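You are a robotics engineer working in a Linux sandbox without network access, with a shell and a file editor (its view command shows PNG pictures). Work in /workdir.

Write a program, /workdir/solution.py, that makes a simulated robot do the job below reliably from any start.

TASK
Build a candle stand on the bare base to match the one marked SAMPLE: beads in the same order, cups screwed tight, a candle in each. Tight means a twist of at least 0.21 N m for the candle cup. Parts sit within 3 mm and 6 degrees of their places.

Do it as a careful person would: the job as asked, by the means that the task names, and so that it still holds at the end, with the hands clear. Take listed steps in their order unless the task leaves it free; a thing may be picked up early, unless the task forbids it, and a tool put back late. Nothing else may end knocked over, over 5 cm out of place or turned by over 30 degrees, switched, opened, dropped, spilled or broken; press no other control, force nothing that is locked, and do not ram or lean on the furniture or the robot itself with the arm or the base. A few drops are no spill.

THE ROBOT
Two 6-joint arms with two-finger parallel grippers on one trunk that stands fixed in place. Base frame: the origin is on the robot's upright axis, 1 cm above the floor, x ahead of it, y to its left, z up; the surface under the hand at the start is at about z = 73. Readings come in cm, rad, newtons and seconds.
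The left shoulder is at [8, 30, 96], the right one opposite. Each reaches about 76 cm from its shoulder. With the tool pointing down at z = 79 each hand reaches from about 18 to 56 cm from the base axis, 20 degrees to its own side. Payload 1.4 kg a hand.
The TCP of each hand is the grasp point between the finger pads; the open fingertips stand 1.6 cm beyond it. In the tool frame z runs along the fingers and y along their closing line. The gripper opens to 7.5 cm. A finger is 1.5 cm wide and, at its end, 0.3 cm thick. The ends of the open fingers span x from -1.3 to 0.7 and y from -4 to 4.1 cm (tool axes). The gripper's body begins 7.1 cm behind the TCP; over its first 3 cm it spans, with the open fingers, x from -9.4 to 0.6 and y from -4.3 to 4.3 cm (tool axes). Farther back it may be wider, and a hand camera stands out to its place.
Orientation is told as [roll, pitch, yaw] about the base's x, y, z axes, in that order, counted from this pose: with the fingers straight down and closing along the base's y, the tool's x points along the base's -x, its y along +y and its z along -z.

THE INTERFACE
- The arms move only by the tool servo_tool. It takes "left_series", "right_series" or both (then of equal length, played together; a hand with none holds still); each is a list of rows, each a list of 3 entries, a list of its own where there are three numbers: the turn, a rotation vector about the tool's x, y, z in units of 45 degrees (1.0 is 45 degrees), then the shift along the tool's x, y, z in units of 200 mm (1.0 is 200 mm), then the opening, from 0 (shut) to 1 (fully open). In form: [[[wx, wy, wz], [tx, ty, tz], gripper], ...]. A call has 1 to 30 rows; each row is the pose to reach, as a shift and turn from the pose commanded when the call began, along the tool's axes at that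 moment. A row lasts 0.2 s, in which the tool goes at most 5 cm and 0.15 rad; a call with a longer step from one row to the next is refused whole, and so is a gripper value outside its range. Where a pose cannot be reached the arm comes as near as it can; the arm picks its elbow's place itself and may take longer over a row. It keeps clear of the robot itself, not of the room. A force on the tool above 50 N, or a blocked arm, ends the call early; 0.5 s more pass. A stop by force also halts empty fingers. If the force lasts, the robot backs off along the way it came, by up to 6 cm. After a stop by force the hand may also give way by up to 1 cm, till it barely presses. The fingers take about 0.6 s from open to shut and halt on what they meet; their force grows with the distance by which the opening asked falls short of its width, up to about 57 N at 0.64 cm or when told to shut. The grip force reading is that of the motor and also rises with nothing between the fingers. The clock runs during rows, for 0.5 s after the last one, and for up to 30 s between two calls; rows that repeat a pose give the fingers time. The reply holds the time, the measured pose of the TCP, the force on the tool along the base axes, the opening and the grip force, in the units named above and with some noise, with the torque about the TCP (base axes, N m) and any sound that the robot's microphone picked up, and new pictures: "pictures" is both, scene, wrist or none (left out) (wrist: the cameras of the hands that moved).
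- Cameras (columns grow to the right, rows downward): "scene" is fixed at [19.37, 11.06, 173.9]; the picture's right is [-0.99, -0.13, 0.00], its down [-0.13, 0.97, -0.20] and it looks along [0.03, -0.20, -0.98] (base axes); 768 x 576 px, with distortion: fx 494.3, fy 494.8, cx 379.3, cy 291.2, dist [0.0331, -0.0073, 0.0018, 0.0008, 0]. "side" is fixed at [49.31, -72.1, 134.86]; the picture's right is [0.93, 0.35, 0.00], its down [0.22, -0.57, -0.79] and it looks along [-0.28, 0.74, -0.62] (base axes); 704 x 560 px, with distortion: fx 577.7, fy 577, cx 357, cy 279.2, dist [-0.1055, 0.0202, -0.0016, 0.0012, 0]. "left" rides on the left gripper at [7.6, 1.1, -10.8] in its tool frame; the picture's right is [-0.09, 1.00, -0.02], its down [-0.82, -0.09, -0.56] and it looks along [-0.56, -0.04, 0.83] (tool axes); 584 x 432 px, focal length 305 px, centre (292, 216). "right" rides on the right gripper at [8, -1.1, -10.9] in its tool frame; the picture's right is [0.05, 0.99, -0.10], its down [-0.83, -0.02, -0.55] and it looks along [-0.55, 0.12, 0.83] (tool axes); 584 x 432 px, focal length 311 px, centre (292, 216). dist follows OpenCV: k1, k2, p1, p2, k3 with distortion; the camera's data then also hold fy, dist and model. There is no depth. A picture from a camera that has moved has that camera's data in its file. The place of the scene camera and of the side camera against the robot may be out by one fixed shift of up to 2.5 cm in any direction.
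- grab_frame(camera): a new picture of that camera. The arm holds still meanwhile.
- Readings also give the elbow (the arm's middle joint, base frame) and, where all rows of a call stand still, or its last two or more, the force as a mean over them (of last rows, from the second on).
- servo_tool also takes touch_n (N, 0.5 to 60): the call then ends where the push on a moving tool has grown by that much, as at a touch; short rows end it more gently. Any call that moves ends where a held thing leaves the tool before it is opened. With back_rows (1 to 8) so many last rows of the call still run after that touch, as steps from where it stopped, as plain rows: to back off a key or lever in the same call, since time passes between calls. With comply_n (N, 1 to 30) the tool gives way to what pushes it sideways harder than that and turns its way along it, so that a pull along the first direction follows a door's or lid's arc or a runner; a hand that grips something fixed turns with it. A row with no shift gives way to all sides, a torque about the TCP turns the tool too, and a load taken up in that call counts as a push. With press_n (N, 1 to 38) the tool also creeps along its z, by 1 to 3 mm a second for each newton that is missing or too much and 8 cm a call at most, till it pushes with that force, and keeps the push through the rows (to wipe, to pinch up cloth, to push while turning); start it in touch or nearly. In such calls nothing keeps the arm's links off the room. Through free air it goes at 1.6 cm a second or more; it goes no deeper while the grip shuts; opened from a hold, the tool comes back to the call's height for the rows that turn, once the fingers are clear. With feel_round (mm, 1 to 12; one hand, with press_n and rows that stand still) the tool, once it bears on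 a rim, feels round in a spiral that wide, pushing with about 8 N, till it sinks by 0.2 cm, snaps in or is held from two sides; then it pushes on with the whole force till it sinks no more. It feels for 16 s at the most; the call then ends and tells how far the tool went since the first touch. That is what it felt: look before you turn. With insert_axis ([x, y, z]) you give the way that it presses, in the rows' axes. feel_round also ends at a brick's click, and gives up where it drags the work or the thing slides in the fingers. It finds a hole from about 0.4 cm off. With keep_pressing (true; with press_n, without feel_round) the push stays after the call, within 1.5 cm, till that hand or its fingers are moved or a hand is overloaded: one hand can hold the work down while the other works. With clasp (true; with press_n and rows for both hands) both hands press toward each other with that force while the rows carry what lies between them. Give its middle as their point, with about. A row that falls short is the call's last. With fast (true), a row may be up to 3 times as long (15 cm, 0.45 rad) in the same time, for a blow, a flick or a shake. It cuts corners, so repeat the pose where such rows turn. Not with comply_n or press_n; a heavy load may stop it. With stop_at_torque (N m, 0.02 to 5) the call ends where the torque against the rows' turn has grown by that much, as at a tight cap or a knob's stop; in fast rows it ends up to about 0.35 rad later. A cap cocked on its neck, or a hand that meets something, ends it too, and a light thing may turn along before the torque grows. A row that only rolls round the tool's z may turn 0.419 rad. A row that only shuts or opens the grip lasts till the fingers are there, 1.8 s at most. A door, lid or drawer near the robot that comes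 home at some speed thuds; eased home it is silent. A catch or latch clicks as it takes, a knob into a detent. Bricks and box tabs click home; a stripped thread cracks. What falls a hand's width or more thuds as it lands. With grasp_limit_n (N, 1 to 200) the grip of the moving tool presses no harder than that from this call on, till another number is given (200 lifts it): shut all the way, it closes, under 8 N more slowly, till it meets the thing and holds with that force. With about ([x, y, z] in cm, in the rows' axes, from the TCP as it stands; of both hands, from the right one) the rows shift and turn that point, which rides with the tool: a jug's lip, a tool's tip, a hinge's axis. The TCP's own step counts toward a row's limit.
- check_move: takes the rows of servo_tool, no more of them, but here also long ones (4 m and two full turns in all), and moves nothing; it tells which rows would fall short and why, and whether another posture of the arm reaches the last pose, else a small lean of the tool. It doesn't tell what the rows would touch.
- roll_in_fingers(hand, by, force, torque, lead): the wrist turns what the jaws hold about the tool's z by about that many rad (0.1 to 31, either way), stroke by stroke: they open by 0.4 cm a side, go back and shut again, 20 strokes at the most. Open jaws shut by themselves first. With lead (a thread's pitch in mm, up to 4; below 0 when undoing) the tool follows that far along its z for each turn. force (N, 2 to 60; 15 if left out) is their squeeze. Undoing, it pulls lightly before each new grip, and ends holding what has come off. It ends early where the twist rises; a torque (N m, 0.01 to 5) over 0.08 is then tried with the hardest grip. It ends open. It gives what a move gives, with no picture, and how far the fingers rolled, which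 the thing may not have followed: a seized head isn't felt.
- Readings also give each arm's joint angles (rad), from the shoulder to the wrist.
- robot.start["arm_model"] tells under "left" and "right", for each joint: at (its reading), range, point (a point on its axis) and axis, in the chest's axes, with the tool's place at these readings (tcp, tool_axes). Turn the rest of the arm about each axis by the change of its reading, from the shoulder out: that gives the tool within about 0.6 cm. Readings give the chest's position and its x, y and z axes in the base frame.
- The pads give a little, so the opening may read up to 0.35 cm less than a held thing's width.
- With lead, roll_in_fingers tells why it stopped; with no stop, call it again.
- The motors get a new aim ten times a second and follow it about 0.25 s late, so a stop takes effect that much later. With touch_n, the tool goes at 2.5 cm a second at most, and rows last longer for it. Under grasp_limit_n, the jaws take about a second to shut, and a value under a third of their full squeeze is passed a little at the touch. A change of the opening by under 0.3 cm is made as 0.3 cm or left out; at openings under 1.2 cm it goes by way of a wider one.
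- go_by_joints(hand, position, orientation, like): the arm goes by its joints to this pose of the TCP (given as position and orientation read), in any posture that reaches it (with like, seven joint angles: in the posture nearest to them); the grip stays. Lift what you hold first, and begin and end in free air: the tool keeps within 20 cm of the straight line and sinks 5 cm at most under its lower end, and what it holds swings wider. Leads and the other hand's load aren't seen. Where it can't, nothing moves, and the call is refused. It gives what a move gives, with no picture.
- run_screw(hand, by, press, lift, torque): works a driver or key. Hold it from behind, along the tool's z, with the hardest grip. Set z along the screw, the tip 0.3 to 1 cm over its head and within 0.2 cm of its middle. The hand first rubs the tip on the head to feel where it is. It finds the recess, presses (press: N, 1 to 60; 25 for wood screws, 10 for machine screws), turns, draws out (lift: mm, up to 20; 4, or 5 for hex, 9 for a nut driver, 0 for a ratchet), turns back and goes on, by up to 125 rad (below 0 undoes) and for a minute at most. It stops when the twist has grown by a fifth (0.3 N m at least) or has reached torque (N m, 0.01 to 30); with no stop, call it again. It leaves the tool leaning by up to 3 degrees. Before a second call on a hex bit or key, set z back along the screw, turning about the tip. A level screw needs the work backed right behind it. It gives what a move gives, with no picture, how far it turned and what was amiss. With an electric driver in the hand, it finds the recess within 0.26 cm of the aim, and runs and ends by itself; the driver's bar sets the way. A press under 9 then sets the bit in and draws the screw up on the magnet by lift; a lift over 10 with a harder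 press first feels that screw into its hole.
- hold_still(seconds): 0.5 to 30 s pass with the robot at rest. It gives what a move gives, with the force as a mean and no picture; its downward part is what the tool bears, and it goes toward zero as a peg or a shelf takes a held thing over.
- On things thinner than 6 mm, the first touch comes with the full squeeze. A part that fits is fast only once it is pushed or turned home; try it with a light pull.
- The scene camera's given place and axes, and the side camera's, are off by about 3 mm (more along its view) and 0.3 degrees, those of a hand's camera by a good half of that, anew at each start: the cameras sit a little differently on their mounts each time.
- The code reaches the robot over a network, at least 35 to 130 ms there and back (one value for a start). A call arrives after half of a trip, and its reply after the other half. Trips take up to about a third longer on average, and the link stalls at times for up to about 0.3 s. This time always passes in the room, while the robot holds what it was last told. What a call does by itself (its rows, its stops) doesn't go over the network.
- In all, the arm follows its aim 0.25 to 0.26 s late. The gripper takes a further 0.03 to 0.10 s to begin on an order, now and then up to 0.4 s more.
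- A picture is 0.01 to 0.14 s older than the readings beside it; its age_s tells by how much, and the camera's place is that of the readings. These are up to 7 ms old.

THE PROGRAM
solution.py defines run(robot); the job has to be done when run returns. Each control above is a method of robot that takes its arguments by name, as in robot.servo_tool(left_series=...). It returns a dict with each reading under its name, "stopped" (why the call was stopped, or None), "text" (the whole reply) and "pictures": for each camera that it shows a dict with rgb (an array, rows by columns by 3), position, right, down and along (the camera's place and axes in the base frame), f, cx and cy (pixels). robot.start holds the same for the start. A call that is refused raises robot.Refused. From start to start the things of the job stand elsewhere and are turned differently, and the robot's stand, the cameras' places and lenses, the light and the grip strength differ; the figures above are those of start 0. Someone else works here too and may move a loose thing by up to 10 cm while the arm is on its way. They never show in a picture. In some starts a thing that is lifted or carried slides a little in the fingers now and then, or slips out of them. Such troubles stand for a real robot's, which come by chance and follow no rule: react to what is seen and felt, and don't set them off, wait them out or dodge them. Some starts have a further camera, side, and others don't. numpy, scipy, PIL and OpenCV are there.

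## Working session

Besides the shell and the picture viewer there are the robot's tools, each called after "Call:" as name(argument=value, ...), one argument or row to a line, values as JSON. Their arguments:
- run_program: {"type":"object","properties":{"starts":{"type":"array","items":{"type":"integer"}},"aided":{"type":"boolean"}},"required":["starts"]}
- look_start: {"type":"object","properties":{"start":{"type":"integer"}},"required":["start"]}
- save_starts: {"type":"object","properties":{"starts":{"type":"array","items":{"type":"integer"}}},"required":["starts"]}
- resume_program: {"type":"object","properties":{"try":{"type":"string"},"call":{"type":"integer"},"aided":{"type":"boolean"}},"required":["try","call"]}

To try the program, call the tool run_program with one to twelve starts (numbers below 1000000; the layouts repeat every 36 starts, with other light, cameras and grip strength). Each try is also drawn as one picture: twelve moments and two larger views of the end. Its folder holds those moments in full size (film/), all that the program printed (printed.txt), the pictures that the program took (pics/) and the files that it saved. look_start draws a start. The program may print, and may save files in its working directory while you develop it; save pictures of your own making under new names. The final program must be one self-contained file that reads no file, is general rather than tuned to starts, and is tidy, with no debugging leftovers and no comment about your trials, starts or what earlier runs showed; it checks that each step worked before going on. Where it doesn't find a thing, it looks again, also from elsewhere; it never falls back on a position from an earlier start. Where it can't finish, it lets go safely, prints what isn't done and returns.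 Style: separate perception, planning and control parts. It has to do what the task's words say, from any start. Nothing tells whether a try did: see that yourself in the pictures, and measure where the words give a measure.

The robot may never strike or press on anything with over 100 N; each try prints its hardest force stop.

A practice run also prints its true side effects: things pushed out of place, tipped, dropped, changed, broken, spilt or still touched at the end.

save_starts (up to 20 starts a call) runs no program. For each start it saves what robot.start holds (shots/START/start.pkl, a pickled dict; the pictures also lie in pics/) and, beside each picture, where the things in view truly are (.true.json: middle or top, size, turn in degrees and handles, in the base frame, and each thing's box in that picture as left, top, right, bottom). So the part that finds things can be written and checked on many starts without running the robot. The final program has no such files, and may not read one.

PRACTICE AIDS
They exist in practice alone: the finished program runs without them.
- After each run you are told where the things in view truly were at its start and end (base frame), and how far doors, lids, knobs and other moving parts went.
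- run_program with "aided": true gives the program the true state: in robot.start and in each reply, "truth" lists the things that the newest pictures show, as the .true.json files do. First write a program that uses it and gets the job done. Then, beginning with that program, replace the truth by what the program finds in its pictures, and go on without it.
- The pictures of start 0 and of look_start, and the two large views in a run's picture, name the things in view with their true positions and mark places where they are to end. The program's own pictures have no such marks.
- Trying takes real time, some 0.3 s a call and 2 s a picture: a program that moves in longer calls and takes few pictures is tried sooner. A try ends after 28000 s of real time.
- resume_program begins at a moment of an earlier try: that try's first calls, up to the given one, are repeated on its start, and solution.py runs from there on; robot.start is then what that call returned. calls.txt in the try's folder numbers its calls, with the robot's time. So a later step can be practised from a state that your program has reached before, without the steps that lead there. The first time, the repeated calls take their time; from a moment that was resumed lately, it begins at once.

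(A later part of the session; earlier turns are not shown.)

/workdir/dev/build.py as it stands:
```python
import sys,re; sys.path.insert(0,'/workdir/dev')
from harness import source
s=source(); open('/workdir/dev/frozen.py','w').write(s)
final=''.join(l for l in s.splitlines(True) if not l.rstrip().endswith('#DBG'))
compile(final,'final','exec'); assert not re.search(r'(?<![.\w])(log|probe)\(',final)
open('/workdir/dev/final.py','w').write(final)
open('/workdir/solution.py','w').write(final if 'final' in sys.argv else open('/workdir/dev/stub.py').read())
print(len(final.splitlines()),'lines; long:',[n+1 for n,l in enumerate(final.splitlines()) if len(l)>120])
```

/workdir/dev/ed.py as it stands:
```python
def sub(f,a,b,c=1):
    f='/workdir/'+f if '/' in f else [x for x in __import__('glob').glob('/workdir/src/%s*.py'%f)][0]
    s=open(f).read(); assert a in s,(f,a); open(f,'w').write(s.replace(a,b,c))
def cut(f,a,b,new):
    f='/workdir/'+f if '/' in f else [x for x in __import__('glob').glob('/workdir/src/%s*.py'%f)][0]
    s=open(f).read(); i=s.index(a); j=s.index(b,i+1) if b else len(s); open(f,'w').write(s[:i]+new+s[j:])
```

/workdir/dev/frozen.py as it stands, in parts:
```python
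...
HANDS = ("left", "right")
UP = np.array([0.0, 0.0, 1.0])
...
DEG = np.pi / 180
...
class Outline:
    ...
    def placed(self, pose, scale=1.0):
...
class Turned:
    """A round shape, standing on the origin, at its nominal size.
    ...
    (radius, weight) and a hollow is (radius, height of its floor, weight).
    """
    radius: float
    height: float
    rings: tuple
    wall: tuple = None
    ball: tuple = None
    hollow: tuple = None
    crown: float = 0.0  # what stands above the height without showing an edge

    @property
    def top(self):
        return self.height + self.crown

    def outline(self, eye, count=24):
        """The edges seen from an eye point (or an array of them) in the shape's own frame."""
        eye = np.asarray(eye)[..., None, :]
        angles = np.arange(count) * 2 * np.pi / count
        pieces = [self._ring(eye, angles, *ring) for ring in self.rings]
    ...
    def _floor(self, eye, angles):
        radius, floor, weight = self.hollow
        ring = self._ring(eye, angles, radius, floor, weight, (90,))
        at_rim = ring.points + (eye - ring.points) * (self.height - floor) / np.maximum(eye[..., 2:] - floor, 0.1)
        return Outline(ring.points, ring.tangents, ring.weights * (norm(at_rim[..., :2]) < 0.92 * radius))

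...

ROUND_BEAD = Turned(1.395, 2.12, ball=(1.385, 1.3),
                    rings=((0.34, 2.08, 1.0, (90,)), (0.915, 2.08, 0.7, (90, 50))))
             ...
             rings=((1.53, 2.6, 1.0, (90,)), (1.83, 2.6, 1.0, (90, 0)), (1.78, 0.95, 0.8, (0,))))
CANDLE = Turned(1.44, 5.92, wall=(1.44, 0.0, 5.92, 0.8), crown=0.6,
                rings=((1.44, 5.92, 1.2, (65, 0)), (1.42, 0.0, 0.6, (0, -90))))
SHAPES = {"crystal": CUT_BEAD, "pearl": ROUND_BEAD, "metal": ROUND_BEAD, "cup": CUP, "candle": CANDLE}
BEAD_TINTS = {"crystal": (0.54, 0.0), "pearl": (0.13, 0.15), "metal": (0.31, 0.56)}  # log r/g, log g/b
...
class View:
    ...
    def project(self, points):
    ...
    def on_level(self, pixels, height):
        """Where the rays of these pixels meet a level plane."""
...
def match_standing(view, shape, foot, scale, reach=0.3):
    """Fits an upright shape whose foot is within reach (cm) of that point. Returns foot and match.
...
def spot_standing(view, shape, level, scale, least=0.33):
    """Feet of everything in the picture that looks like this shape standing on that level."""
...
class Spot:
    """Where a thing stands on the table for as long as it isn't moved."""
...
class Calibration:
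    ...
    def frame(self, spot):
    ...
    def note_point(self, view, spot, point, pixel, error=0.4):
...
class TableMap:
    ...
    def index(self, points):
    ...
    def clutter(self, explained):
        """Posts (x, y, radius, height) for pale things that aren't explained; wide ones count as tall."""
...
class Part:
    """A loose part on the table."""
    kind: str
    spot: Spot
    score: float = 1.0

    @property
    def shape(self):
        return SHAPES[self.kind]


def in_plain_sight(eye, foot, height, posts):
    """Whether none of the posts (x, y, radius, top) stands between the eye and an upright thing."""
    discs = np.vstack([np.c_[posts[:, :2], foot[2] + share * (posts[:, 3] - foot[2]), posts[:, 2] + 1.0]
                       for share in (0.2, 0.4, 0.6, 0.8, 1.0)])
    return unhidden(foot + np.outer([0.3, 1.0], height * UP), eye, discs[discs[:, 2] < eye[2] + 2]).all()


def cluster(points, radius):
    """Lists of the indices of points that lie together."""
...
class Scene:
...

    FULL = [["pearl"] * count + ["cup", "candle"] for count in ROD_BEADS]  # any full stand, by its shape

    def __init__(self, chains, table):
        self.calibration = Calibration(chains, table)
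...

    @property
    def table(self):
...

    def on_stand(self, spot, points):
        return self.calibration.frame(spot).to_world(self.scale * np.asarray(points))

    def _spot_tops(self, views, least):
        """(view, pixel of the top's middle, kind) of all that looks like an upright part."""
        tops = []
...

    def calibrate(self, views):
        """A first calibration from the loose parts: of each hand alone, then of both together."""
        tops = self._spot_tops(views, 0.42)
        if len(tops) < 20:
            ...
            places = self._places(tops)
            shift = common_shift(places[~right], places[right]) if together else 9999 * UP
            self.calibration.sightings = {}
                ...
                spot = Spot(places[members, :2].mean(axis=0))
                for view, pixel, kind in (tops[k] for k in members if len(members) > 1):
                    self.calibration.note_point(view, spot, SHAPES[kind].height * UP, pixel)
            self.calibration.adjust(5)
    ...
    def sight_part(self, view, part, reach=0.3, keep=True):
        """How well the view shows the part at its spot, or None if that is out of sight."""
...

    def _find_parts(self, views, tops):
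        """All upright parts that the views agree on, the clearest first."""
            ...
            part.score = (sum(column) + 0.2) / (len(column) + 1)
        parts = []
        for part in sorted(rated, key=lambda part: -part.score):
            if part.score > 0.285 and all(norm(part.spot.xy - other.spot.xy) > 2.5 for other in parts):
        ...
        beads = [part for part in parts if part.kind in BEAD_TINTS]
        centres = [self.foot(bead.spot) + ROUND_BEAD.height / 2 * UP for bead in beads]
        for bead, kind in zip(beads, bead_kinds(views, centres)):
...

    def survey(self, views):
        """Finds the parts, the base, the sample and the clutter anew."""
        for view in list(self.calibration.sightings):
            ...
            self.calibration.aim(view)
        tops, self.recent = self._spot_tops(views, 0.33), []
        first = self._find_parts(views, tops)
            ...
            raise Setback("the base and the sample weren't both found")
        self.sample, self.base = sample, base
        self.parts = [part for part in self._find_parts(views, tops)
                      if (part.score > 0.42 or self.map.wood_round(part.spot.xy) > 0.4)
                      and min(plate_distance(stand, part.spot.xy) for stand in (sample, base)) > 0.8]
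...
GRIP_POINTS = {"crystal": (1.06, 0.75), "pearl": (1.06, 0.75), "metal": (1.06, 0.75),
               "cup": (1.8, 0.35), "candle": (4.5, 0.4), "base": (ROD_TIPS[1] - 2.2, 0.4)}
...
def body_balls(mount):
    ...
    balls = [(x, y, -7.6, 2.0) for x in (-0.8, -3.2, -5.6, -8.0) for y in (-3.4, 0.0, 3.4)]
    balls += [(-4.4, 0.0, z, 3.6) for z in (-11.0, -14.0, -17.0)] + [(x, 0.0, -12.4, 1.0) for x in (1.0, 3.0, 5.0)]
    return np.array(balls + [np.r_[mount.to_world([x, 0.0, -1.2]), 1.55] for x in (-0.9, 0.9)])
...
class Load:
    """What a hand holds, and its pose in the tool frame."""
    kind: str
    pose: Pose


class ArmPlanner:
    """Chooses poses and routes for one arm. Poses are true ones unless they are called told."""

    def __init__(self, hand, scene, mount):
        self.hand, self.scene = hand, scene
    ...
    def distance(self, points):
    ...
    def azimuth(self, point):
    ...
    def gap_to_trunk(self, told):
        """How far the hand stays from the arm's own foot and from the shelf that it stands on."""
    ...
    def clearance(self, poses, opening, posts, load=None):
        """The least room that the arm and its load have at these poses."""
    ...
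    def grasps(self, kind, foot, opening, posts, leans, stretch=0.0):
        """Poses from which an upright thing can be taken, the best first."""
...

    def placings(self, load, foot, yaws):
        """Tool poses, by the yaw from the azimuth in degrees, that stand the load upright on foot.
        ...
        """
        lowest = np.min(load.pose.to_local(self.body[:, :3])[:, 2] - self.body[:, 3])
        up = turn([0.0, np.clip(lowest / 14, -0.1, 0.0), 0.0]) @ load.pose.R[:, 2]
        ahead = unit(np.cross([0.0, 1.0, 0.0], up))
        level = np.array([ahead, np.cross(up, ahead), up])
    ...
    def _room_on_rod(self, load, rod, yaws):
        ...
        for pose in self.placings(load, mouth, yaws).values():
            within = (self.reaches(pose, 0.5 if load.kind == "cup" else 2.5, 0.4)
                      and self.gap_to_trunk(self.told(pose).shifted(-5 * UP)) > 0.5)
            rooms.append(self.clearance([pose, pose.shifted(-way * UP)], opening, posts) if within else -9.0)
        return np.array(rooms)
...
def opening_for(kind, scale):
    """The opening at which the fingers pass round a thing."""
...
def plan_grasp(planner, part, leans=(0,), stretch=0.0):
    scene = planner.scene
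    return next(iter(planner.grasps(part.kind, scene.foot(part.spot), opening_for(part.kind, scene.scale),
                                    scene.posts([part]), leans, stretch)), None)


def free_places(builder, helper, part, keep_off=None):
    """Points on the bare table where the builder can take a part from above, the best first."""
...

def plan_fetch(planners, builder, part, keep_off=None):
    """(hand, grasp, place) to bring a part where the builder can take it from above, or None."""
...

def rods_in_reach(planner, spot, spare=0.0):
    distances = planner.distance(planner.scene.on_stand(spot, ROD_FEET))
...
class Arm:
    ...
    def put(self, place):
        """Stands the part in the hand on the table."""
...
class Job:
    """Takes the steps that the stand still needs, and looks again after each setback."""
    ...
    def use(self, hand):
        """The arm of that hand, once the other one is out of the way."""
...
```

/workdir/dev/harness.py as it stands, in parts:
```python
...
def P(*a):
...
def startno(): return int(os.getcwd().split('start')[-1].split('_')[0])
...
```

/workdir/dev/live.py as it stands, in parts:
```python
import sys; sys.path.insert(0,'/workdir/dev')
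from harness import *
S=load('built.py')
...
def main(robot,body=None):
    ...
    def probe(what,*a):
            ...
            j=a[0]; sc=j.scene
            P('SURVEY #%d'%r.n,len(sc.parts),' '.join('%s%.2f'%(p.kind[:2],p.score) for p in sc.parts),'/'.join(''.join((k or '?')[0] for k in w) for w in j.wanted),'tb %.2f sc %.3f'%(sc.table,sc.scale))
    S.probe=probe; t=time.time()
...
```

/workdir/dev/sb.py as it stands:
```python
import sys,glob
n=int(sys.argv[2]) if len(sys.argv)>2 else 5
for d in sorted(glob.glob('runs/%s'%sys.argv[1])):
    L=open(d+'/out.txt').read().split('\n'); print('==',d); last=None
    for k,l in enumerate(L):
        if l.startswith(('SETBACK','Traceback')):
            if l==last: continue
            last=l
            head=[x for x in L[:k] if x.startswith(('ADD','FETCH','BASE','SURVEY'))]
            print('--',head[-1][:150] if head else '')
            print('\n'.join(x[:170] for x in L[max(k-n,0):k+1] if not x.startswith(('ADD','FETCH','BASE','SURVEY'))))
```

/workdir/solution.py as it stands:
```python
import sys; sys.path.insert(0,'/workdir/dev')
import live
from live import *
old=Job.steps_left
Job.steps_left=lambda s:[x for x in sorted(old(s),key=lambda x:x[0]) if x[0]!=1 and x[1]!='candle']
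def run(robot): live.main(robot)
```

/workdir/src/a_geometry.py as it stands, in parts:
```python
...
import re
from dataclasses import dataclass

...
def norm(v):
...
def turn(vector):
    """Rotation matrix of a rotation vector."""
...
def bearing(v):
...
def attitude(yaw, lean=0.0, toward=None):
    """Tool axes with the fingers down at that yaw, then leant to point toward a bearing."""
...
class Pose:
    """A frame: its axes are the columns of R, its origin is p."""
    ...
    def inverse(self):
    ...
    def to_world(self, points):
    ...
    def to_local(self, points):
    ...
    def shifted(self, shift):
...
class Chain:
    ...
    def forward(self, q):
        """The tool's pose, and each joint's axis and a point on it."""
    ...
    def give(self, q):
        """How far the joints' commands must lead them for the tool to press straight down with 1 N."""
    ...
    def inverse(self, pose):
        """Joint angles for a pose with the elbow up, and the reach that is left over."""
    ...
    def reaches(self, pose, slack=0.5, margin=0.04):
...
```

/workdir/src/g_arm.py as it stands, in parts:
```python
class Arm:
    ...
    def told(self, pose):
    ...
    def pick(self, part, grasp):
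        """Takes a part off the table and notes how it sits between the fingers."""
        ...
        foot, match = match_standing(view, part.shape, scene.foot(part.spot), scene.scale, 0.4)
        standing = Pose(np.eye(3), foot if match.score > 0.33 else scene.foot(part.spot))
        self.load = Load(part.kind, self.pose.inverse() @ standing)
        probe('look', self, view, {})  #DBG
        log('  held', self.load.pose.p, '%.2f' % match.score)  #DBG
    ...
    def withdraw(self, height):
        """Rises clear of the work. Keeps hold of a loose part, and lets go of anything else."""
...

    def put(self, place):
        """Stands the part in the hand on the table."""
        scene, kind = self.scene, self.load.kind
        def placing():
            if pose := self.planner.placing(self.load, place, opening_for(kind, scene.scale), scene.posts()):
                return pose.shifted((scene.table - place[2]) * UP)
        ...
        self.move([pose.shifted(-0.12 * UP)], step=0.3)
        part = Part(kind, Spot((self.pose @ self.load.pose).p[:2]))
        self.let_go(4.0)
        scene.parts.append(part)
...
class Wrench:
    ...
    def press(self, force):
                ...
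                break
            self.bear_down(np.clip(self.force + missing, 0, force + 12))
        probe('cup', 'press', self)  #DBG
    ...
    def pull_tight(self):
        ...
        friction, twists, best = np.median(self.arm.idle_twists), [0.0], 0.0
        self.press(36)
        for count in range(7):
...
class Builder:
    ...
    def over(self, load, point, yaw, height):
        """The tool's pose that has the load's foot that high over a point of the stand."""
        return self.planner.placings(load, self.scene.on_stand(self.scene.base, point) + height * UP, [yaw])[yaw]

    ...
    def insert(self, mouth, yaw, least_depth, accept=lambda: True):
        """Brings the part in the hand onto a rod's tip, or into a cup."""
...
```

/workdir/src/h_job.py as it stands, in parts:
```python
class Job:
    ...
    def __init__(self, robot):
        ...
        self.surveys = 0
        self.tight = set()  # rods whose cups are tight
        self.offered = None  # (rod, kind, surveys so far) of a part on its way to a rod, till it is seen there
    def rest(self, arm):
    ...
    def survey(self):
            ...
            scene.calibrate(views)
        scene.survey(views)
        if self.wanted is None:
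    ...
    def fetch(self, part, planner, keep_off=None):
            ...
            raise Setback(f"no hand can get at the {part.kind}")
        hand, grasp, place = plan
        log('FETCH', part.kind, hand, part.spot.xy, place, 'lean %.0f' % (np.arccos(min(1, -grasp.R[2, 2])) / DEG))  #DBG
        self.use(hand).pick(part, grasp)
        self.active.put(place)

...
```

```bash
cd /workdir && grep "cup #\|twist\|pull" runs/021_start77/out.txt | cut -c4-150 | tail -32;  python3 dev/sb.py '021_start154' 16; python3 dev/sb.py '021_start77' 3
```

```text
cup #173 press 0 d 0.0 dz -0.24 [-5.9, 0.0, 15.9] -0.01 T 80.5 -164.0 0 [42.1, 31.5] -24.0 0
cup #174 turn 200 d 0.0 dz -0.29 [-0.1, -0.8, 17.1] 0.04 T 80.5 -3.0 0 [41.9, 31.6] -24.0 0
cup #181 press 0 d 0.0 dz -0.29 [-0.9, -1.2, 19.3] 0.08 T 80.5 -4.0 0 [42.0, 31.6] -24.0 0
cup #182 turn 200 d 0.0 dz -0.37 [5.1, -0.4, 19.1] 0.08 T 80.4 155.0 0 [42.0, 31.6] -24.0 0
cup #189 press 0 d 0.0 dz -0.29 [1.8, -2.2, 17.7] 0.05 T 80.4 156.0 0 [42.1, 31.6] -24.0 0
cup #190 turn 200 d 0.0 dz -0.33 [3.9, -0.1, 19.1] 0.03 T 80.4 -45.0 0 [41.9, 31.7] -24.0 0
cup #198 press 0 d 0.0 dz -0.28 [-3.6, -1.4, 15.8] 0.05 T 80.4 -44.0 0 [41.8, 31.8] -24.0 0
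cup #199 stop 98 d 0.0 dz -0.02 [0.4, -0.6, -0.6] -0.08 T 80.3 -143.0 0 [41.6, 31.7] -23.0 0
cup #202 press 98 d 0.0 dz -1.10 [-4.6, -1.0, 35.7] 0.03 T 80.3 -142.0 0 [41.6, 31.7] -23.0 0
cup #203 turn 102 d 0.0 dz -1.10 [-4.0, -0.8, 35.2] 0.25 T 80.3 -143.0 0 [41.6, 31.7] -23.0 0
cup #204 turn 105 d 0.0 dz -1.07 [4.1, -1.1, 35.4] 0.35 T 80.3 -146.0 0 [41.6, 31.7] -23.0 0
cup #205 turn 109 d 0.0 dz -1.09 [-0.6, -1.7, 35.9] 0.36 T 80.3 -150.0 0 [41.6, 31.7] -23.0 0
cup #206 turn 112 d 0.0 dz -1.09 [-0.7, -1.5, 36.3] 0.38 T 80.3 -153.0 0 [41.6, 31.7] -23.0 0
cup #207 turn 116 d 0.0 dz -1.10 [-4.8, -0.4, 35.9] 0.37 T 80.3 -156.0 0 [41.6, 31.9] -24.0 0
cup #208 turn 119 d 0.0 dz -1.10 [-6.1, 0.0, 34.5] 0.46 T 80.3 -160.0 0 [41.7, 32.1] -25.0 0
wist 0.35 friction 0.06
cup #376 turn 200 d 1.0 dz -0.13 [1.1, -0.3, 7.2] 0.03 T 80.5 -15.0 0 [41.8, 32.2] -25.0 0
ull 0.34
cup #387 press 0 d 0.0 dz -0.13 [-2.7, -1.3, 16.0] -0.03 T 80.5 -16.0 0 [41.4, 32.1] -25.0 0
cup #388 turn 200 d 0.0 dz -0.19 [2.2, 0.9, 18.8] 0.02 T 80.5 145.0 0 [41.3, 32.2] -25.0 0
cup #395 press 0 d 0.0 dz -0.14 [0.3, 0.6, 16.8] -0.08 T 80.5 145.0 0 [41.3, 32.2] -25.0 0
cup #396 turn 200 d 0.0 dz -0.18 [1.0, 0.1, 16.5] 0.05 T 80.4 -55.0 0 [41.3, 32.3] -25.0 0
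cup #403 press 0 d 0.0 dz -0.14 [-0.1, -1.6, 19.7] 0.04 T 80.4 -55.0 0 [41.2, 32.3] -25.0 0
cup #404 turn 200 d 0.0 dz -0.21 [2.8, 1.0, 19.5] 0.08 T 80.4 107.0 0 [41.2, 32.4] -25.0 0
cup #412 press 0 d 0.0 dz -0.18 [-0.3, -1.4, 20.0] 0.08 T 80.4 106.0 0 [41.2, 32.4] -25.0 0
cup #413 stop 106 d 0.0 dz -0.02 [0.8, -0.6, -0.3] -0.12 T 80.3 0.0 0 [41.3, 32.5] -25.0 0
cup #415 press 106 d 0.0 dz -0.61 [-1.0, 0.6, 33.7] 0.06 T 80.3 0.0 0 [41.3, 32.5] -25.0 0
cup #416 turn 109 d 0.0 dz -0.61 [-2.0, -0.6, 32.0] 0.38 T 80.3 0.0 0 [41.3, 32.5] -25.0 0
cup #417 turn 113 d 0.0 dz -0.62 [0.1, 0.1, 33.0] 0.3 T 80.3 -3.0 0 [41.3, 32.5] -25.0 0
cup #418 turn 116 d 0.0 dz -0.61 [0.9, 0.2, 32.2] 0.39 T 80.3 -7.0 0 [41.3, 32.5] -25.0 0
cup #419 turn 120 d 0.0 dz -0.61 [1.7, 1.0, 32.7] 0.48 T 80.3 -10.0 0 [41.3, 32.5] -25.0 0
wist 0.39 friction 0.05
== runs/021_start154
-- ADD 0 cup right [40.92 -2.27] t 202
  #293 TEXT ["right hand out of reach, approached as far as the arm can: row 2 (row 2: the arm would meet the robot's body; short by 0.5 cm and 0.017 rad)"]
  #294 TEXT ["right hand out of reach, approached as far as the arm can: row 1 (row 1: the arm would meet the robot's body; short by 1.0 cm and 0.035 rad)"]
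  #295 TEXT ["right hand out of reach, approached as far as the arm can: row 1 (row 1: the arm would meet the robot's body; short by 1.0 cm and 0.035 rad)"]
   cup #295 press 1 d 0.0 dz -0.90 [0.9, 0.9, 31.4] -0.05 T 81.0 81.0 0 [38.9, -15.4] -169.0 0
  #296 TEXT ["right hand out of reach, approached as far as the arm can: row 1 (row 1: the arm would meet the robot's body; short by 0.6 cm and 0.052 rad)"]
   cup #296 stop 1 d 0.0 dz -1.06 [0.9, 0.6, 32.6] 0.02 T 81.0 81.0 0 [38.9, -15.4] -169.0 0
  #297 TEXT ["right hand out of reach, approached as far as the arm can: row 1 (row 1: the arm would meet the robot's body; short by 0.4 cm and 0.035 rad)"]
   cup #298 turn 5 d 0.0 dz -3.60 [-0.2, -1.0, 17.7] 0.04 T 81.0 80.0 0 [37.3, -16.0] -170.0 0
   cup #299 turn 8 d 0.0 dz -3.59 [2.2, -0.8, 17.6] 0.37 T 81.0 78.0 0 [37.3, -16.0] -171.0 0
   cup #300 turn 12 d 0.0 dz -3.60 [1.1, -1.2, 17.9] 0.34 T 81.0 75.0 0 [37.2, -16.0] -171.0 0
   cup #301 turn 15 d 0.0 dz -3.61 [0.5, -0.2, 18.7] 0.35 T 81.0 72.0 0 [37.2, -15.9] -171.0 0
   cup #302 turn 19 d 0.0 dz -3.60 [-1.1, -3.7, 17.7] 0.4 T 81.0 68.0 0 [37.2, -15.9] -172.0 0
   cup #303 turn 22 d 0.0 dz -3.63 [-3.8, -3.1, 19.8] 0.35 T 81.0 65.0 0 [37.2, -16.0] -174.0 0
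  twist 0.29 friction 0.09
   align [-0.14 -0.16 -0.05] 2.22
   look #307 base 0.24 n 3 play [0.07 0.03 0.04] tb 73.90 sc 1.012
SETBACK the base is not where it was
-- ADD 0 cup right [40.92 -2.27] t 202
  #295 TEXT ["right hand out of reach, approached as far as the arm can: row 1 (row 1: the arm would meet the robot's body; short by 1.0 cm and 0.035 rad)"]
   cup #295 press 1 d 0.0 dz -0.90 [0.9, 0.9, 31.4] -0.05 T 81.0 81.0 0 [38.9, -15.4] -169.0 0
  #296 TEXT ["right hand out of reach, approached as far as the arm can: row 1 (row 1: the arm would meet the robot's body; short by 0.6 cm and 0.052 rad)"]
   cup #296 stop 1 d 0.0 dz -1.06 [0.9, 0.6, 32.6] 0.02 T 81.0 81.0 0 [38.9, -15.4] -169.0 0
  #297 TEXT ["right hand out of reach, approached as far as the arm can: row 1 (row 1: the arm would meet the robot's body; short by 0.4 cm and 0.035 rad)"]
   cup #298 turn 5 d 0.0 dz -3.60 [-0.2, -1.0, 17.7] 0.04 T 81.0 80.0 0 [37.3, -16.0] -170.0 0
   cup #299 turn 8 d 0.0 dz -3.59 [2.2, -0.8, 17.6] 0.37 T 81.0 78.0 0 [37.3, -16.0] -171.0 0
   cup #300 turn 12 d 0.0 dz -3.60 [1.1, -1.2, 17.9] 0.34 T 81.0 75.0 0 [37.2, -16.0] -171.0 0
   cup #301 turn 15 d 0.0 dz -3.61 [0.5, -0.2, 18.7] 0.35 T 81.0 72.0 0 [37.2, -15.9] -171.0 0
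   cup #302 turn 19 d 0.0 dz -3.60 [-1.1, -3.7, 17.7] 0.4 T 81.0 68.0 0 [37.2, -15.9] -172.0 0
   cup #303 turn 22 d 0.0 dz -3.63 [-3.8, -3.1, 19.8] 0.35 T 81.0 65.0 0 [37.2, -16.0] -174.0 0
  twist 0.29 friction 0.09
   align [-0.14 -0.16 -0.05] 2.22
   look #307 base 0.24 n 3 play [0.07 0.03 0.04] tb 73.90 sc 1.012
SETBACK the base is not where it was
  #365 TEXT ['right hand out of reach, approached as far as the arm can: row 3 (row 3: joint 4 at its end (1 is at the shoulder); short by 1.2 cm and 0.052 rad)']
SETBACK the right arm stopped: it fell short
-- FETCH pearl left [25.89 21.24] [28.4   8.6  73.83] lean 0
   look #462 base 0.59 n 6 play [-0.06  0.05 -0.07] tb 73.85 sc 1.015
    settle [ 0.74 -0.16 -0.13] [ 0.63  0.06  0.61  0.1  -0.01 -0.85]
    settle [ 0.33 -0.06 -0.  ] [ 0.58  0.39  0.    0.35  0.15 -0.83]
    settle [ 0.01 -0.   -0.07] [ 0.59  0.63 -0.32  0.6   0.18 -0.85]
   look #466 base 0.59 n 4 play [-0.03  0.06  0.01] tb 73.84 sc 1.015
   poised [-0.03 -0.   -0.45]
   look #468 base 0.64 n 4 play [-0.01  0.01 -0.  ] tb 73.84 sc 1.015
  peck crystal [0.02 0.01 0.88] [ 0.   -0.05  0.89]
  lowered [-0.03 -0.17  0.04]
step #471
   look #472 base 0.60 n 5 play [-0.    0.06  0.01] tb 73.83 sc 1.015
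  on crystal 0.48
step #472
   align [-0.05 -0.12  0.05] 1.82
   look #475 base None n 3 play [0.03 0.05 0.01] tb 73.82 sc 1.015 pea[26 21] 0.07
SETBACK the pearl is not where it was
== runs/021_start77
-- FETCH crystal right [ 47.94 -13.41] [35.6  -1.   73.78] lean 0
    settle [0.04 0.17 0.22] [ 0.19 -0.15 -1.09  0.72  0.39 -0.09]
   align [-0.02 -0.13 -0.05] 1.28
   look #218 base None n 2 play [-0.01  0.06  0.01] tb 73.63 sc 0.967 cry[ 48 -13] 0.07
SETBACK a crystal is not where it was
```

```bash
cd /workdir && cat > /tmp/e.py <<'EOF'
import sys; sys.path.insert(0,'/workdir/dev')
from ed import *
# pressing
sub('g_','self.press(36)','self.press(30)')
sub('g_','0, force + 12))','0, force + 8))')
sub('e_','''            within = (self.reaches(pose, 0.5 if load.kind == "cup" else 2.5, 0.4)
                      and self.gap_to_trunk(self.told(pose).shifted(-5 * UP)) > 0.5)
''','''            q = self.chain.inverse(self.told(pose))[0]
            lowest = self.chain.forward(q + 38 * self.chain.give(q))[0] if load.kind == "cup" else pose.shifted(-way * UP)
            within = self.reaches(pose, 0.5 if load.kind == "cup" else 2.5, 0.4) and self.gap_to_trunk(lowest) > 1.0
''')
# shapes
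sub('a_','from dataclasses import dataclass','from dataclasses import dataclass, replace')
sub('b_','''    crown: float = 0.0  # what stands above the height without showing an edge
''','''    crown: float = 0.0  # what stands above the height without showing an edge
    underside: tuple = ()  # rings that only show once it has fallen over
''')
cut('b_','ROUND_BEAD = Turned','CANDLE = Turned','''class Fallen:
    """A turned shape that rests on the origin, tipped by a quarter or a half turn toward a bearing."""

    def __init__(self, shape, tilt, yaw=0.0):
        self.shape = replace(shape, rings=shape.rings + shape.underside)
        self.height = self.top = 2 * shape.radius if tilt == SIDEWAYS else shape.height
        self.radius = max(shape.radius, 0.55 * shape.top)
        axes = turn(yaw * UP) @ turn([0.0, tilt * DEG, 0.0])
        self.pose = Pose(axes, (self.height * UP - shape.height * axes[:, 2]) / 2)

    def outline(self, eye, count=24):
        return self.shape.outline(self.pose.to_local(eye), count).placed(self.pose)


UPRIGHT, SIDEWAYS, UPSIDE_DOWN = 0, 90, 180

ROUND_BEAD = Turned(1.395, 2.12, ball=(1.385, 1.3),
                    rings=((0.34, 2.08, 1.0, (90,)), (0.915, 2.08, 0.7, (90, 50))),
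                    underside=((0.34, 0.04, 1.0, (-90,)), (0.915, 0.04, 0.7, (-90, -50))))
CUT_BEAD = Turned(1.395, 2.12, wall=(1.365, 0.6, 1.52, 0.2),
                  rings=((0.33, 2.07, 1.0, (90,)), (0.845, 2.07, 0.5, (90, 40)),
                         (1.365, 1.52, 1.0, (40, 0)), (1.365, 0.6, 0.7, (0, -40))),
                  underside=((0.33, 0.05, 1.0, (-90,)), (0.845, 0.05, 0.5, (-90, -40))))
CUP = Turned(1.875, 2.6, hollow=(1.53, 1.3, 0.8),
             rings=((1.53, 2.6, 1.0, (90,)), (1.83, 2.6, 1.0, (90, 0)), (1.78, 0.95, 0.8, (0,))),
             underside=((0.3, 0.0, 0.5, (-90,)), (0.9, 0.0, 0.7, (-90, -40)), (1.78, 0.95, 0.6, (-50,))))
''')
sub('b_','''ring.weights * (norm(at_rim[..., :2]) < 0.92 * radius))''','''ring.weights * (norm(at_rim[..., :2]) < 0.92 * radius))''')
cut('d2','''    """A loose part on the table."""''','def in_plain_sight','''    """A loose part on the table. One that has fallen over is tipped toward its spot's yaw."""
    kind: str
    spot: Spot
    tilt: int = UPRIGHT
    score: float = 1.0

    @property
    def shape(self):
        return Fallen(SHAPES[self.kind], self.tilt, self.spot.yaw) if self.tilt else SHAPES[self.kind]


def ways_to_rest(kinds, fallen=False):
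    """Parts of these kinds, at no place yet: upright, or also in each way that they can lie."""
    ways = [Part(kind, Spot(None)) for kind in kinds]
    for kind in kinds if fallen else ():
        ways += [Part(kind, Spot(None, yaw * DEG), SIDEWAYS) for yaw in range(0, 180 if kind in BEAD_TINTS else 360, 10)]
        ways += [Part(kind, Spot(None), UPSIDE_DOWN)] * (kind == "cup")
    return ways


''')
cut('d2','    def _spot_tops(','    def calibrate(','''    def _spot_tops(self, views, ways, least):
        """(view, pixel of the top's middle, way) of all that looks like a part resting in one of these ways."""
        tops = []
        for view in views:
            rated = []
            for way in ways:
                for foot in spot_standing(view, way.shape, self.table, self.scale):
                    foot, match = match_standing(view, way.shape, foot, self.scale)
                    if match.score > least and match.seen > 0.8:
                        rated.append((match.score, view.project(foot + self.scale * way.shape.height * UP), way))
            tops += [(view, pixel, way) for score, pixel, way in rated
                     if not any(other > score and norm(at - pixel) < 8 for other, at, _ in rated)]
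        return tops

    def _places(self, tops):
        """Where the tops stand on the table; a third number keeps the ways of resting far apart."""
        ways = [way for _, _, way in tops]
        return np.reshape([np.r_[view.on_level(pixel, self.table + self.scale * way.shape.height)[:2], 99 * ways.index(way)]
                           for view, pixel, way in tops], (-1, 3))

''')
sub('d2','tops = self._spot_tops(views, 0.42)','tops = self._spot_tops(views, self.STANDING, 0.42)')
sub('d2','''                for view, pixel, kind in (tops[k] for k in members if len(members) > 1):
                    self.calibration.note_point(view, spot, SHAPES[kind].height * UP, pixel)''','''                for view, pixel, way in (tops[k] for k in members if len(members) > 1):
                    self.calibration.note_point(view, spot, way.shape.height * UP, pixel)''')
sub('d2','else 9999 * UP','else 50 * UP')
sub('d2','''  # any full stand, by its shape
''','''  # any full stand, by its shape
    STANDING = ways_to_rest(("pearl", "cup", "candle"))  # one bead stands for all
''')
cut('d2','    def _find_parts(','        parts = []\n','''    def _rate(self, views, parts):
        """Scores the parts by how well the views show them. One that stands upright is preferred."""
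        scores = [[self.sight_part(view, part, 0.15, keep=False) for part in parts] for view in views]
        for part, column in zip(parts, zip(*scores)):
            column = [score for score in column if score is not None]
            part.score = (sum(column) + 0.2) / (len(column) + 1) - 0.04 * bool(part.tilt)
        return sorted(parts, key=lambda part: -part.score)

    def _find_parts(self, views, tops):
        """All parts that the views agree on, the clearest first."""
        places, found = self._places(tops), []
        for members in cluster(places, 0.7):
            way = tops[members[0]][2]
            found.append(replace(way, spot=Spot(np.median(places[members, :2], axis=0), way.spot.yaw)))
''')
sub('d2','for part in sorted(rated, key=lambda part: -part.score):','for part in self._rate(views, found):')
sub('d2','''centres = [self.foot(bead.spot) + ROUND_BEAD.height / 2 * UP for bead in beads]''','''centres = [self.foot(bead.spot) + bead.shape.height / 2 * UP for bead in beads]''')
sub('d2','''    def survey(self, views):
        """Finds the parts, the base, the sample and the clutter anew."""''','''    def survey(self, views, may_lie=()):
        """Finds the parts, the base, the sample and the clutter anew. Some kinds of parts may lie."""''')
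sub('d2','self._spot_tops(views, 0.33), []','self._spot_tops(views, self.STANDING, 0.33), []')
sub('d2','''        self.sample, self.base = sample, base
''','''        self.sample, self.base = sample, base
        tops += self._spot_tops(views, ways_to_rest(sorted(may_lie), fallen=True), 0.4)
''')
sub('d2','''    def on_stand(self, spot''','''    def pose_of(self, part):
        lie = Fallen(SHAPES[part.kind], part.tilt, part.spot.yaw).pose
        return Pose(lie.R, self.foot(part.spot) + self.scale * lie.p)

    def on_stand(self, spot''')
# planning
sub('e_','''    """What a hand holds, and its pose in the tool frame."""
    kind: str
    pose: Pose
''','''    """What a hand holds, and its pose in the tool frame."""
    kind: str
    pose: Pose

    def laid(self, tilt, scale):
        """A stand-in for the load that stands upright just when the load rests with that tilt."""
        lie = Fallen(SHAPES[self.kind], tilt).pose
        return Load(self.kind, self.pose @ Pose(lie.R, scale * lie.p).inverse())
''')
sub('e_','''        lowest = np.min(load.pose.to_local(self.body[:, :3])[:, 2] - self.body[:, 3])
        up = turn([0.0, np.clip(lowest / 14, -0.1, 0.0), 0.0]) @ load.pose.R[:, 2]
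''','''        heights = load.pose.to_local(self.body[:, :3])[:, 2] - self.body[:, 3]
        side = np.sign(self.body[np.argmin(heights), 0])
        up = turn([0.0, side * np.clip(heights.min() / 12, -0.2, 0.0), 0.0]) @ load.pose.R[:, 2]
''')
sub('e_','''    balls += [(-4.4, 0.0, z, 3.6)''','''    balls += [(-9.4, y, -6.0, 0.9) for y in (-3.4, 3.4)]
    balls += [(-4.4, 0.0, z, 3.6)''')
sub('e_','''    def placings(self, load''','''    def fallen_grasps(self, part, righting):
        """Poses from which a fallen part can be taken across its axis, the best first.

        For righting it, the hand leans so far one way that a quarter turn leaves it leaning the other.
        """
        scene, (height, depth) = self.scene, GRIP_POINTS[part.kind]
        point = scene.pose_of(part).to_world(scene.scale * height * UP)
        point[2] = max(point[2], scene.table + 1.35)
        opening, posts, rated = opening_for(part.kind, scene.scale), scene.posts([part]), []
        if righting:
            choices = [(0, -lean) for lean in (35, 31, 27, 23)] + [(180, lean) for lean in (55, 51, 47, 43)]
        else:
            slants = (0, 25, -25) if part.kind in BEAD_TINTS else (0,)
            choices = [(end + slant, lean) for lean in (0, 15, 30, 45) for slant in slants for end in (0, 180)]
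        for yaw, lean in choices:
            axes = attitude(part.spot.yaw + yaw * DEG, lean * DEG)
            pose = Pose(axes, point - axes @ [-0.1, 0.0, max(depth, 0.55)])
            if self.reaches(pose, 2.0) and (room := self.clearance([pose, pose.shifted(2.5 * UP)], opening, posts)) > 0.3:
                rated.append((len(rated) / 10 - min(room, 0.8), pose))
        return [pose for _, pose in sorted(rated, key=lambda pair: pair[0])]

    def placings(self, load''')
sub('e_','''    scene = planner.scene
    return next(iter(''','''    scene = planner.scene
    if part.tilt:
        return None
    return next(iter(''')
cut('e_','def plan_fetch(','def rods_in_reach','''def ways_to_take(helpers, part):
    """Yields (helper, grasp, the part as it is taken, its tilt when put down), the best first."""
    if part.tilt == UPRIGHT:
        leans = (0, 10, -12, -25, 20, 28, 35, 42, 48, 52, 55, 57, 59)
        for stretch, helper, first in itertools.product((0.0, 0.25, 0.5, 0.75, 1.0), helpers, (0, 4, 6)):
            if grasp := plan_grasp(helper, part, leans[first:], stretch):
                yield helper, grasp, part, UPRIGHT
        return
    for righting, helper in itertools.product((True, False), helpers):
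        free_yaws = helper.azimuth(part.spot.xy) + np.array([0, 30, -30, 180, 150, 210, 60, -60, 90, -90]) * DEG
        lying_yaws = part.spot.yaw + np.pi * np.arange(1 + (part.kind in BEAD_TINTS))
        for yaw in free_yaws if part.tilt == UPSIDE_DOWN else lying_yaws:
            same = replace(part, spot=Spot(part.spot.xy, yaw))
            for grasp in helper.fallen_grasps(same, righting)[:3]:
                yield helper, grasp, same, part.tilt - SIDEWAYS * righting


def plan_fetch(planners, builder, part, keep_off=None):
    """How to bring a part where the builder can take it from above, or None.

    That is the hand, its grasp, the yaw by which the part is taken, the place, and the tilt there.
    """
    scene = builder.scene
    opening, posts = opening_for(part.kind, scene.scale), scene.posts([part])
    helpers = sorted(planners.values(), key=lambda each: each.distance(part.spot.xy) - 4 * (each is builder))
    for helper, grasp, taken, tilt in ways_to_take(helpers, part):
        load = Load(part.kind, grasp.inverse() @ scene.pose_of(taken)).laid(tilt, scene.scale)
        within = (place for place in free_places(builder, helper, part, keep_off)
                  if any(helper.chain.reaches(pose, 1.0) for pose in helper.placings(load, place, (0, 60, -60)).values()))
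        for place in itertools.islice(within, 0, 60, 3):
            if helper.placing(load, place, opening, posts) and builder.grasps(part.kind, place, opening, posts, [0]):
                return helper.hand, grasp, taken.spot.yaw, place, tilt
    return None


''')
# control
cut('g_','''        standing = Pose(np.eye(3), foot if''','''        probe('look', self, view, {})''','''        if match.score > 0.33:
            part.spot = Spot(foot[:2], part.spot.yaw)
        rise = (foot[2] - scene.table) * (match.score > 0.33)
        self.load = Load(part.kind, self.pose.inverse() @ scene.pose_of(part).shifted(rise * UP))
''')
sub('g_','''    def put(self, place):
        """Stands the part in the hand on the table."""''','''    def put(self, place, tilt=UPRIGHT):
        """Sets the part in the hand down on the table."""''')
sub('g_','''            if pose := self.planner.placing(self.load, place, opening_for(kind, scene.scale), scene.posts()):''','''            load = self.load.laid(tilt, scene.scale)
            if pose := self.planner.placing(load, place, opening_for(kind, scene.scale), scene.posts()):''')
sub('g_','''        part = Part(kind, Spot((self.pose @ self.load.pose).p[:2]))
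''','''        rest = self.pose @ self.load.laid(tilt, scene.scale).pose
        part = Part(kind, Spot(rest.p[:2], bearing(rest.R[:, 0])), tilt)
''')
sub('h_','hand, grasp, place = plan','hand, grasp, part.spot.yaw, place, tilt = plan')
sub('h_','self.active.put(place)','self.active.put(place, tilt)')
sub('h_',"log('FETCH', part.kind, hand,","log('FETCH', part.kind, part.tilt, tilt, hand,")
sub('h_','scene.survey(views)','scene.survey(views, self.may_lie)')
sub('h_','''        self.tight = set()''','''        self.may_lie = set()  # kinds of which a part may have fallen over
        self.tight = set()''')
sub('dev/live.py',"'%s%.2f'%(p.kind[:2],p.score)","'%s%.2f'%(p.kind[:2],p.score)+(' <%d %d %s>'%(p.tilt,p.spot.yaw/DEG,p.spot.xy) if p.tilt else '')")
EOF
python3 /tmp/e.py && python3 dev/build.py && cat > dev/exp_lay.py <<'EOF'
import sys; sys.path.insert(0,'/workdir/dev')
import live
from live import *
def lay(j,part,tilt,rng):
    sc=j.scene; pl=min(j.planners.values(),key=lambda p:p.distance(part.spot.xy)); op=opening_for(part.kind,sc.scale); posts=sc.posts([part])
    if part.tilt==0:
        g=plan_grasp(pl,part,(-32,))
        if g is None: return None
        part.spot.yaw=bearing(g.R[:,0])
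    else:
        point=sc.pose_of(part).to_world(sc.scale*1.6*UP); ax=attitude(part.spot.yaw+np.pi,-38*DEG); g=Pose(ax,point-ax@[-.1,0,.6])
        if not pl.reaches(g): ax=attitude(part.spot.yaw,56*DEG); g=Pose(ax,point-ax@[-.1,0,.7])
        if not pl.reaches(g): return None
    load=Load(part.kind,g.inverse()@sc.pose_of(part)).laid(tilt,sc.scale)
    for place in free_places(pl,pl,part):
        if (pl.distance(place)>42 or part.kind!='cup' or tilt==180) and pl.placing(load,place,op,posts): break
    else: return None
    P('LAY',part.kind,tilt,place); a=j.use(pl.hand); a.pick(part,g)
    old=pl.placings; want=rng.choice([-60,-30,0,30,60])
    if part.kind!='cup' and pl.reaches(q:=old(load,place,[want])[want],2) and pl.clearance([q],op,posts)>.3: pl.placings=lambda l,f,y:old(l,f,[want])
    try: a.put(place,tilt)
    except Setback as e: P('PUT',e)
    pl.__dict__.pop('placings',None)
    return sc.parts[-1]
def body(r):
    j=Job(r); j.survey(); rng=np.random.default_rng(startno())
    for kind,tilts in (('metal',[90]),('pearl',[90]),('crystal',[90]),('candle',[90]),('cup',[90,180]),('cup',[90])):
        for part in sorted([p for p in j.scene.parts if p.kind==kind and not p.tilt],key=lambda p:min(q.distance(p.spot.xy) for q in j.planners.values())):
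            try:
                q=lay(j,part,90,rng)
                if q and len(tilts)>1: lay(j,q,180,rng)
            except Setback as e:
                P('FAILED',e); q=1; j.active.withdraw(95)
                if j.active.load: return
            if q: break
    j.survey(); S.probe('step',j)
def run(robot): live.main(robot,body)
EOF
cp dev/exp_lay.py solution.py
cat > dev/t48.py <<'EOF'
from t7 import *
sc,V,_=pickle.load(open('/tmp/sc018_start101.pkl','rb')); sc.parts=[]; sc.base=None; sc.sample=Spot(np.array([100.,0])); sc.clutter=sc.clutter[:0]
pl={h:ArmPlanner(h,sc,[v for v in V if v.hand==h][0].mount) for h in HANDS}; q=pl['left']
for kind in ('pearl','candle','cup'):
    print(kind)
    for rho in (22,28,34,40,46,52,58,64):
        row=''
        for yaw in range(0,360,15):
            p=Part(kind,Spot(np.array([8.+rho,30]),yaw*DEG),90); g=q.fallen_grasps(p,True)
            row+=('A' if g[0].R[2,0]>0 else 'B') if g else 'm' if q.fallen_grasps(p,False) else '.'
        ok=''
        for yaw,lean in ((0,-35),(0,-23),(180,55),(180,43)):
            p=Part(kind,Spot(np.array([8.+rho,30]),0),90); ax=attitude(yaw*DEG,lean*DEG); g=Pose(ax,sc.pose_of(p).to_world(sc.scale*GRIP_POINTS[kind][0]*UP)-ax@[-.1,0,.6])
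            ok+=' Y' if q.placing(Load(kind,g.inverse()@sc.pose_of(p)),sc.foot(p.spot),5,sc.posts()) else ' -'
        print(rho,row,ok)
EOF
python3 dev/t48.py
```

```text
2192 lines; long: [835, 931, 1096, 1143, 1332, 1356, 1391, 1465, 1746, 1937, 1955]
pearl
22 AAAAAAAAAAmmmmmAAAAAAAAA  Y - Y Y
28 AAAAAAAAABBBBBBAAAAAAAAA  Y - Y Y
34 AAAAAAAAABBBBBBBAAAAAAAA  Y - Y -
40 mmmmAAAAABBBBBBBAAAAAmmm  Y - Y -
46 mmmmmmAAABBBBBBBAAAmmmmm  Y - Y -
52 mmmmmmmAABBBBBBBAAmmmmmm  Y - Y -
58 mmmmmm.mBBBBBBBBBm.mmmmm  Y - - -
64 mmm......mBBBBB......mmm  Y - - -
candle
22 AAAAAAAAABmmmmmmAAAAAAAA  Y Y Y Y
28 AAAAAAAAAABBBBBAAAAAAAAA  Y Y Y Y
34 AAAAAAAAABBBBBBAAAAAAAAA  Y Y Y Y
40 mmmmAAAAABBBBBBBAAAAAmmm  Y Y Y Y
46 mmmmmmAAABBBBBBBAAAmmmmm  Y Y Y Y
52 mmmmmm.AABBBBBBBAA.mmmmm  Y Y Y Y
58 mmmm....BBBBBBBBB....mmm  Y Y - -
64 ..........BBBBB.........  Y Y - -
cup
22 AAAAAAAAAAmmmmmAAAAAAAAA  Y Y Y Y
28 AAAAAAAAAABBBBBAAAAAAAAA  Y Y Y Y
34 AAAAAAAAABBBBBBBAAAAAAAA  Y Y Y -
40 mmmmAAAAABBBBBBBAAAAAmmm  Y Y Y -
46 mmmmmmAAABBBBBBBAAAmmmmm  Y Y Y -
52 mmmmmm.AABBBBBBBAA.mmmmm  Y Y Y -
58 mmmm....BBBBBBBBB....mmm  Y Y - -
64 m.........BBBBB.........  Y Y - -
```

```bash
cd /workdir && ls && ls src dev runs | tail -120 && wc -l src/*
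```

```text
dev
pics
runs
shots
solution.py
src
start0
view
t14.py
t15.py
t16.py
t17.py
t18.py
t19.py
t2.py
t20.py
t21.py
t22.py
t23.py
t24.py
t25.py
t26.py
t27.py
t3.py
t30.py
t31.py
t32.py
t33.py
t4.py
t40.py
t41.py
t42.py
t43.py
t44.py
t45.py
t46.py
t47.py
t48.py
t5.py
t6.py
t7.py
t8.py
t9.py

runs:
003_start0
003_start15
003_start4
004_start0
004_start112
004_start4
004_start40
004_start76
005_start0
005_start112
005_start4
005_start40
006_start0
006_start36
007_start36
008_start36
009_start0
009_start1
009_start2
010_start37
010_start39
010_start41
010_start42
010_start44
010_start47
010_start48
010_start50
010_start54
010_start57
010_start59
010_start65
011_start0
011_start41
011_start44
012_start0
013_start0
013_start41
013_start44
014_start0
014_start41
014_start44
014_start48
015_start41
016_start41
017_start41
017_start48
017_start73
017_start74
017_start75
017_start78
018_start101
018_start109
018_start111
018_start114
018_start77
018_start79
018_start81
018_start82
018_start84
018_start85
018_start86
018_start93
019_start151
019_start154
020_start101
020_start152
020_start154
020_start155
020_start77
020_start93
021_start154
021_start77

src:
a_geometry.py
b_shapes.py
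c_pictures.py
d1_calibration.py
d2_scene.py
e_planning.py
f_motion.py
g_arm.py
h_job.py
   178 src/a_geometry.py
   177 src/b_shapes.py
   240 src/c_pictures.py
   132 src/d1_calibration.py
   416 src/d2_scene.py
   364 src/e_planning.py
    65 src/f_motion.py
   436 src/g_arm.py
   198 src/h_job.py
  2206 total
```

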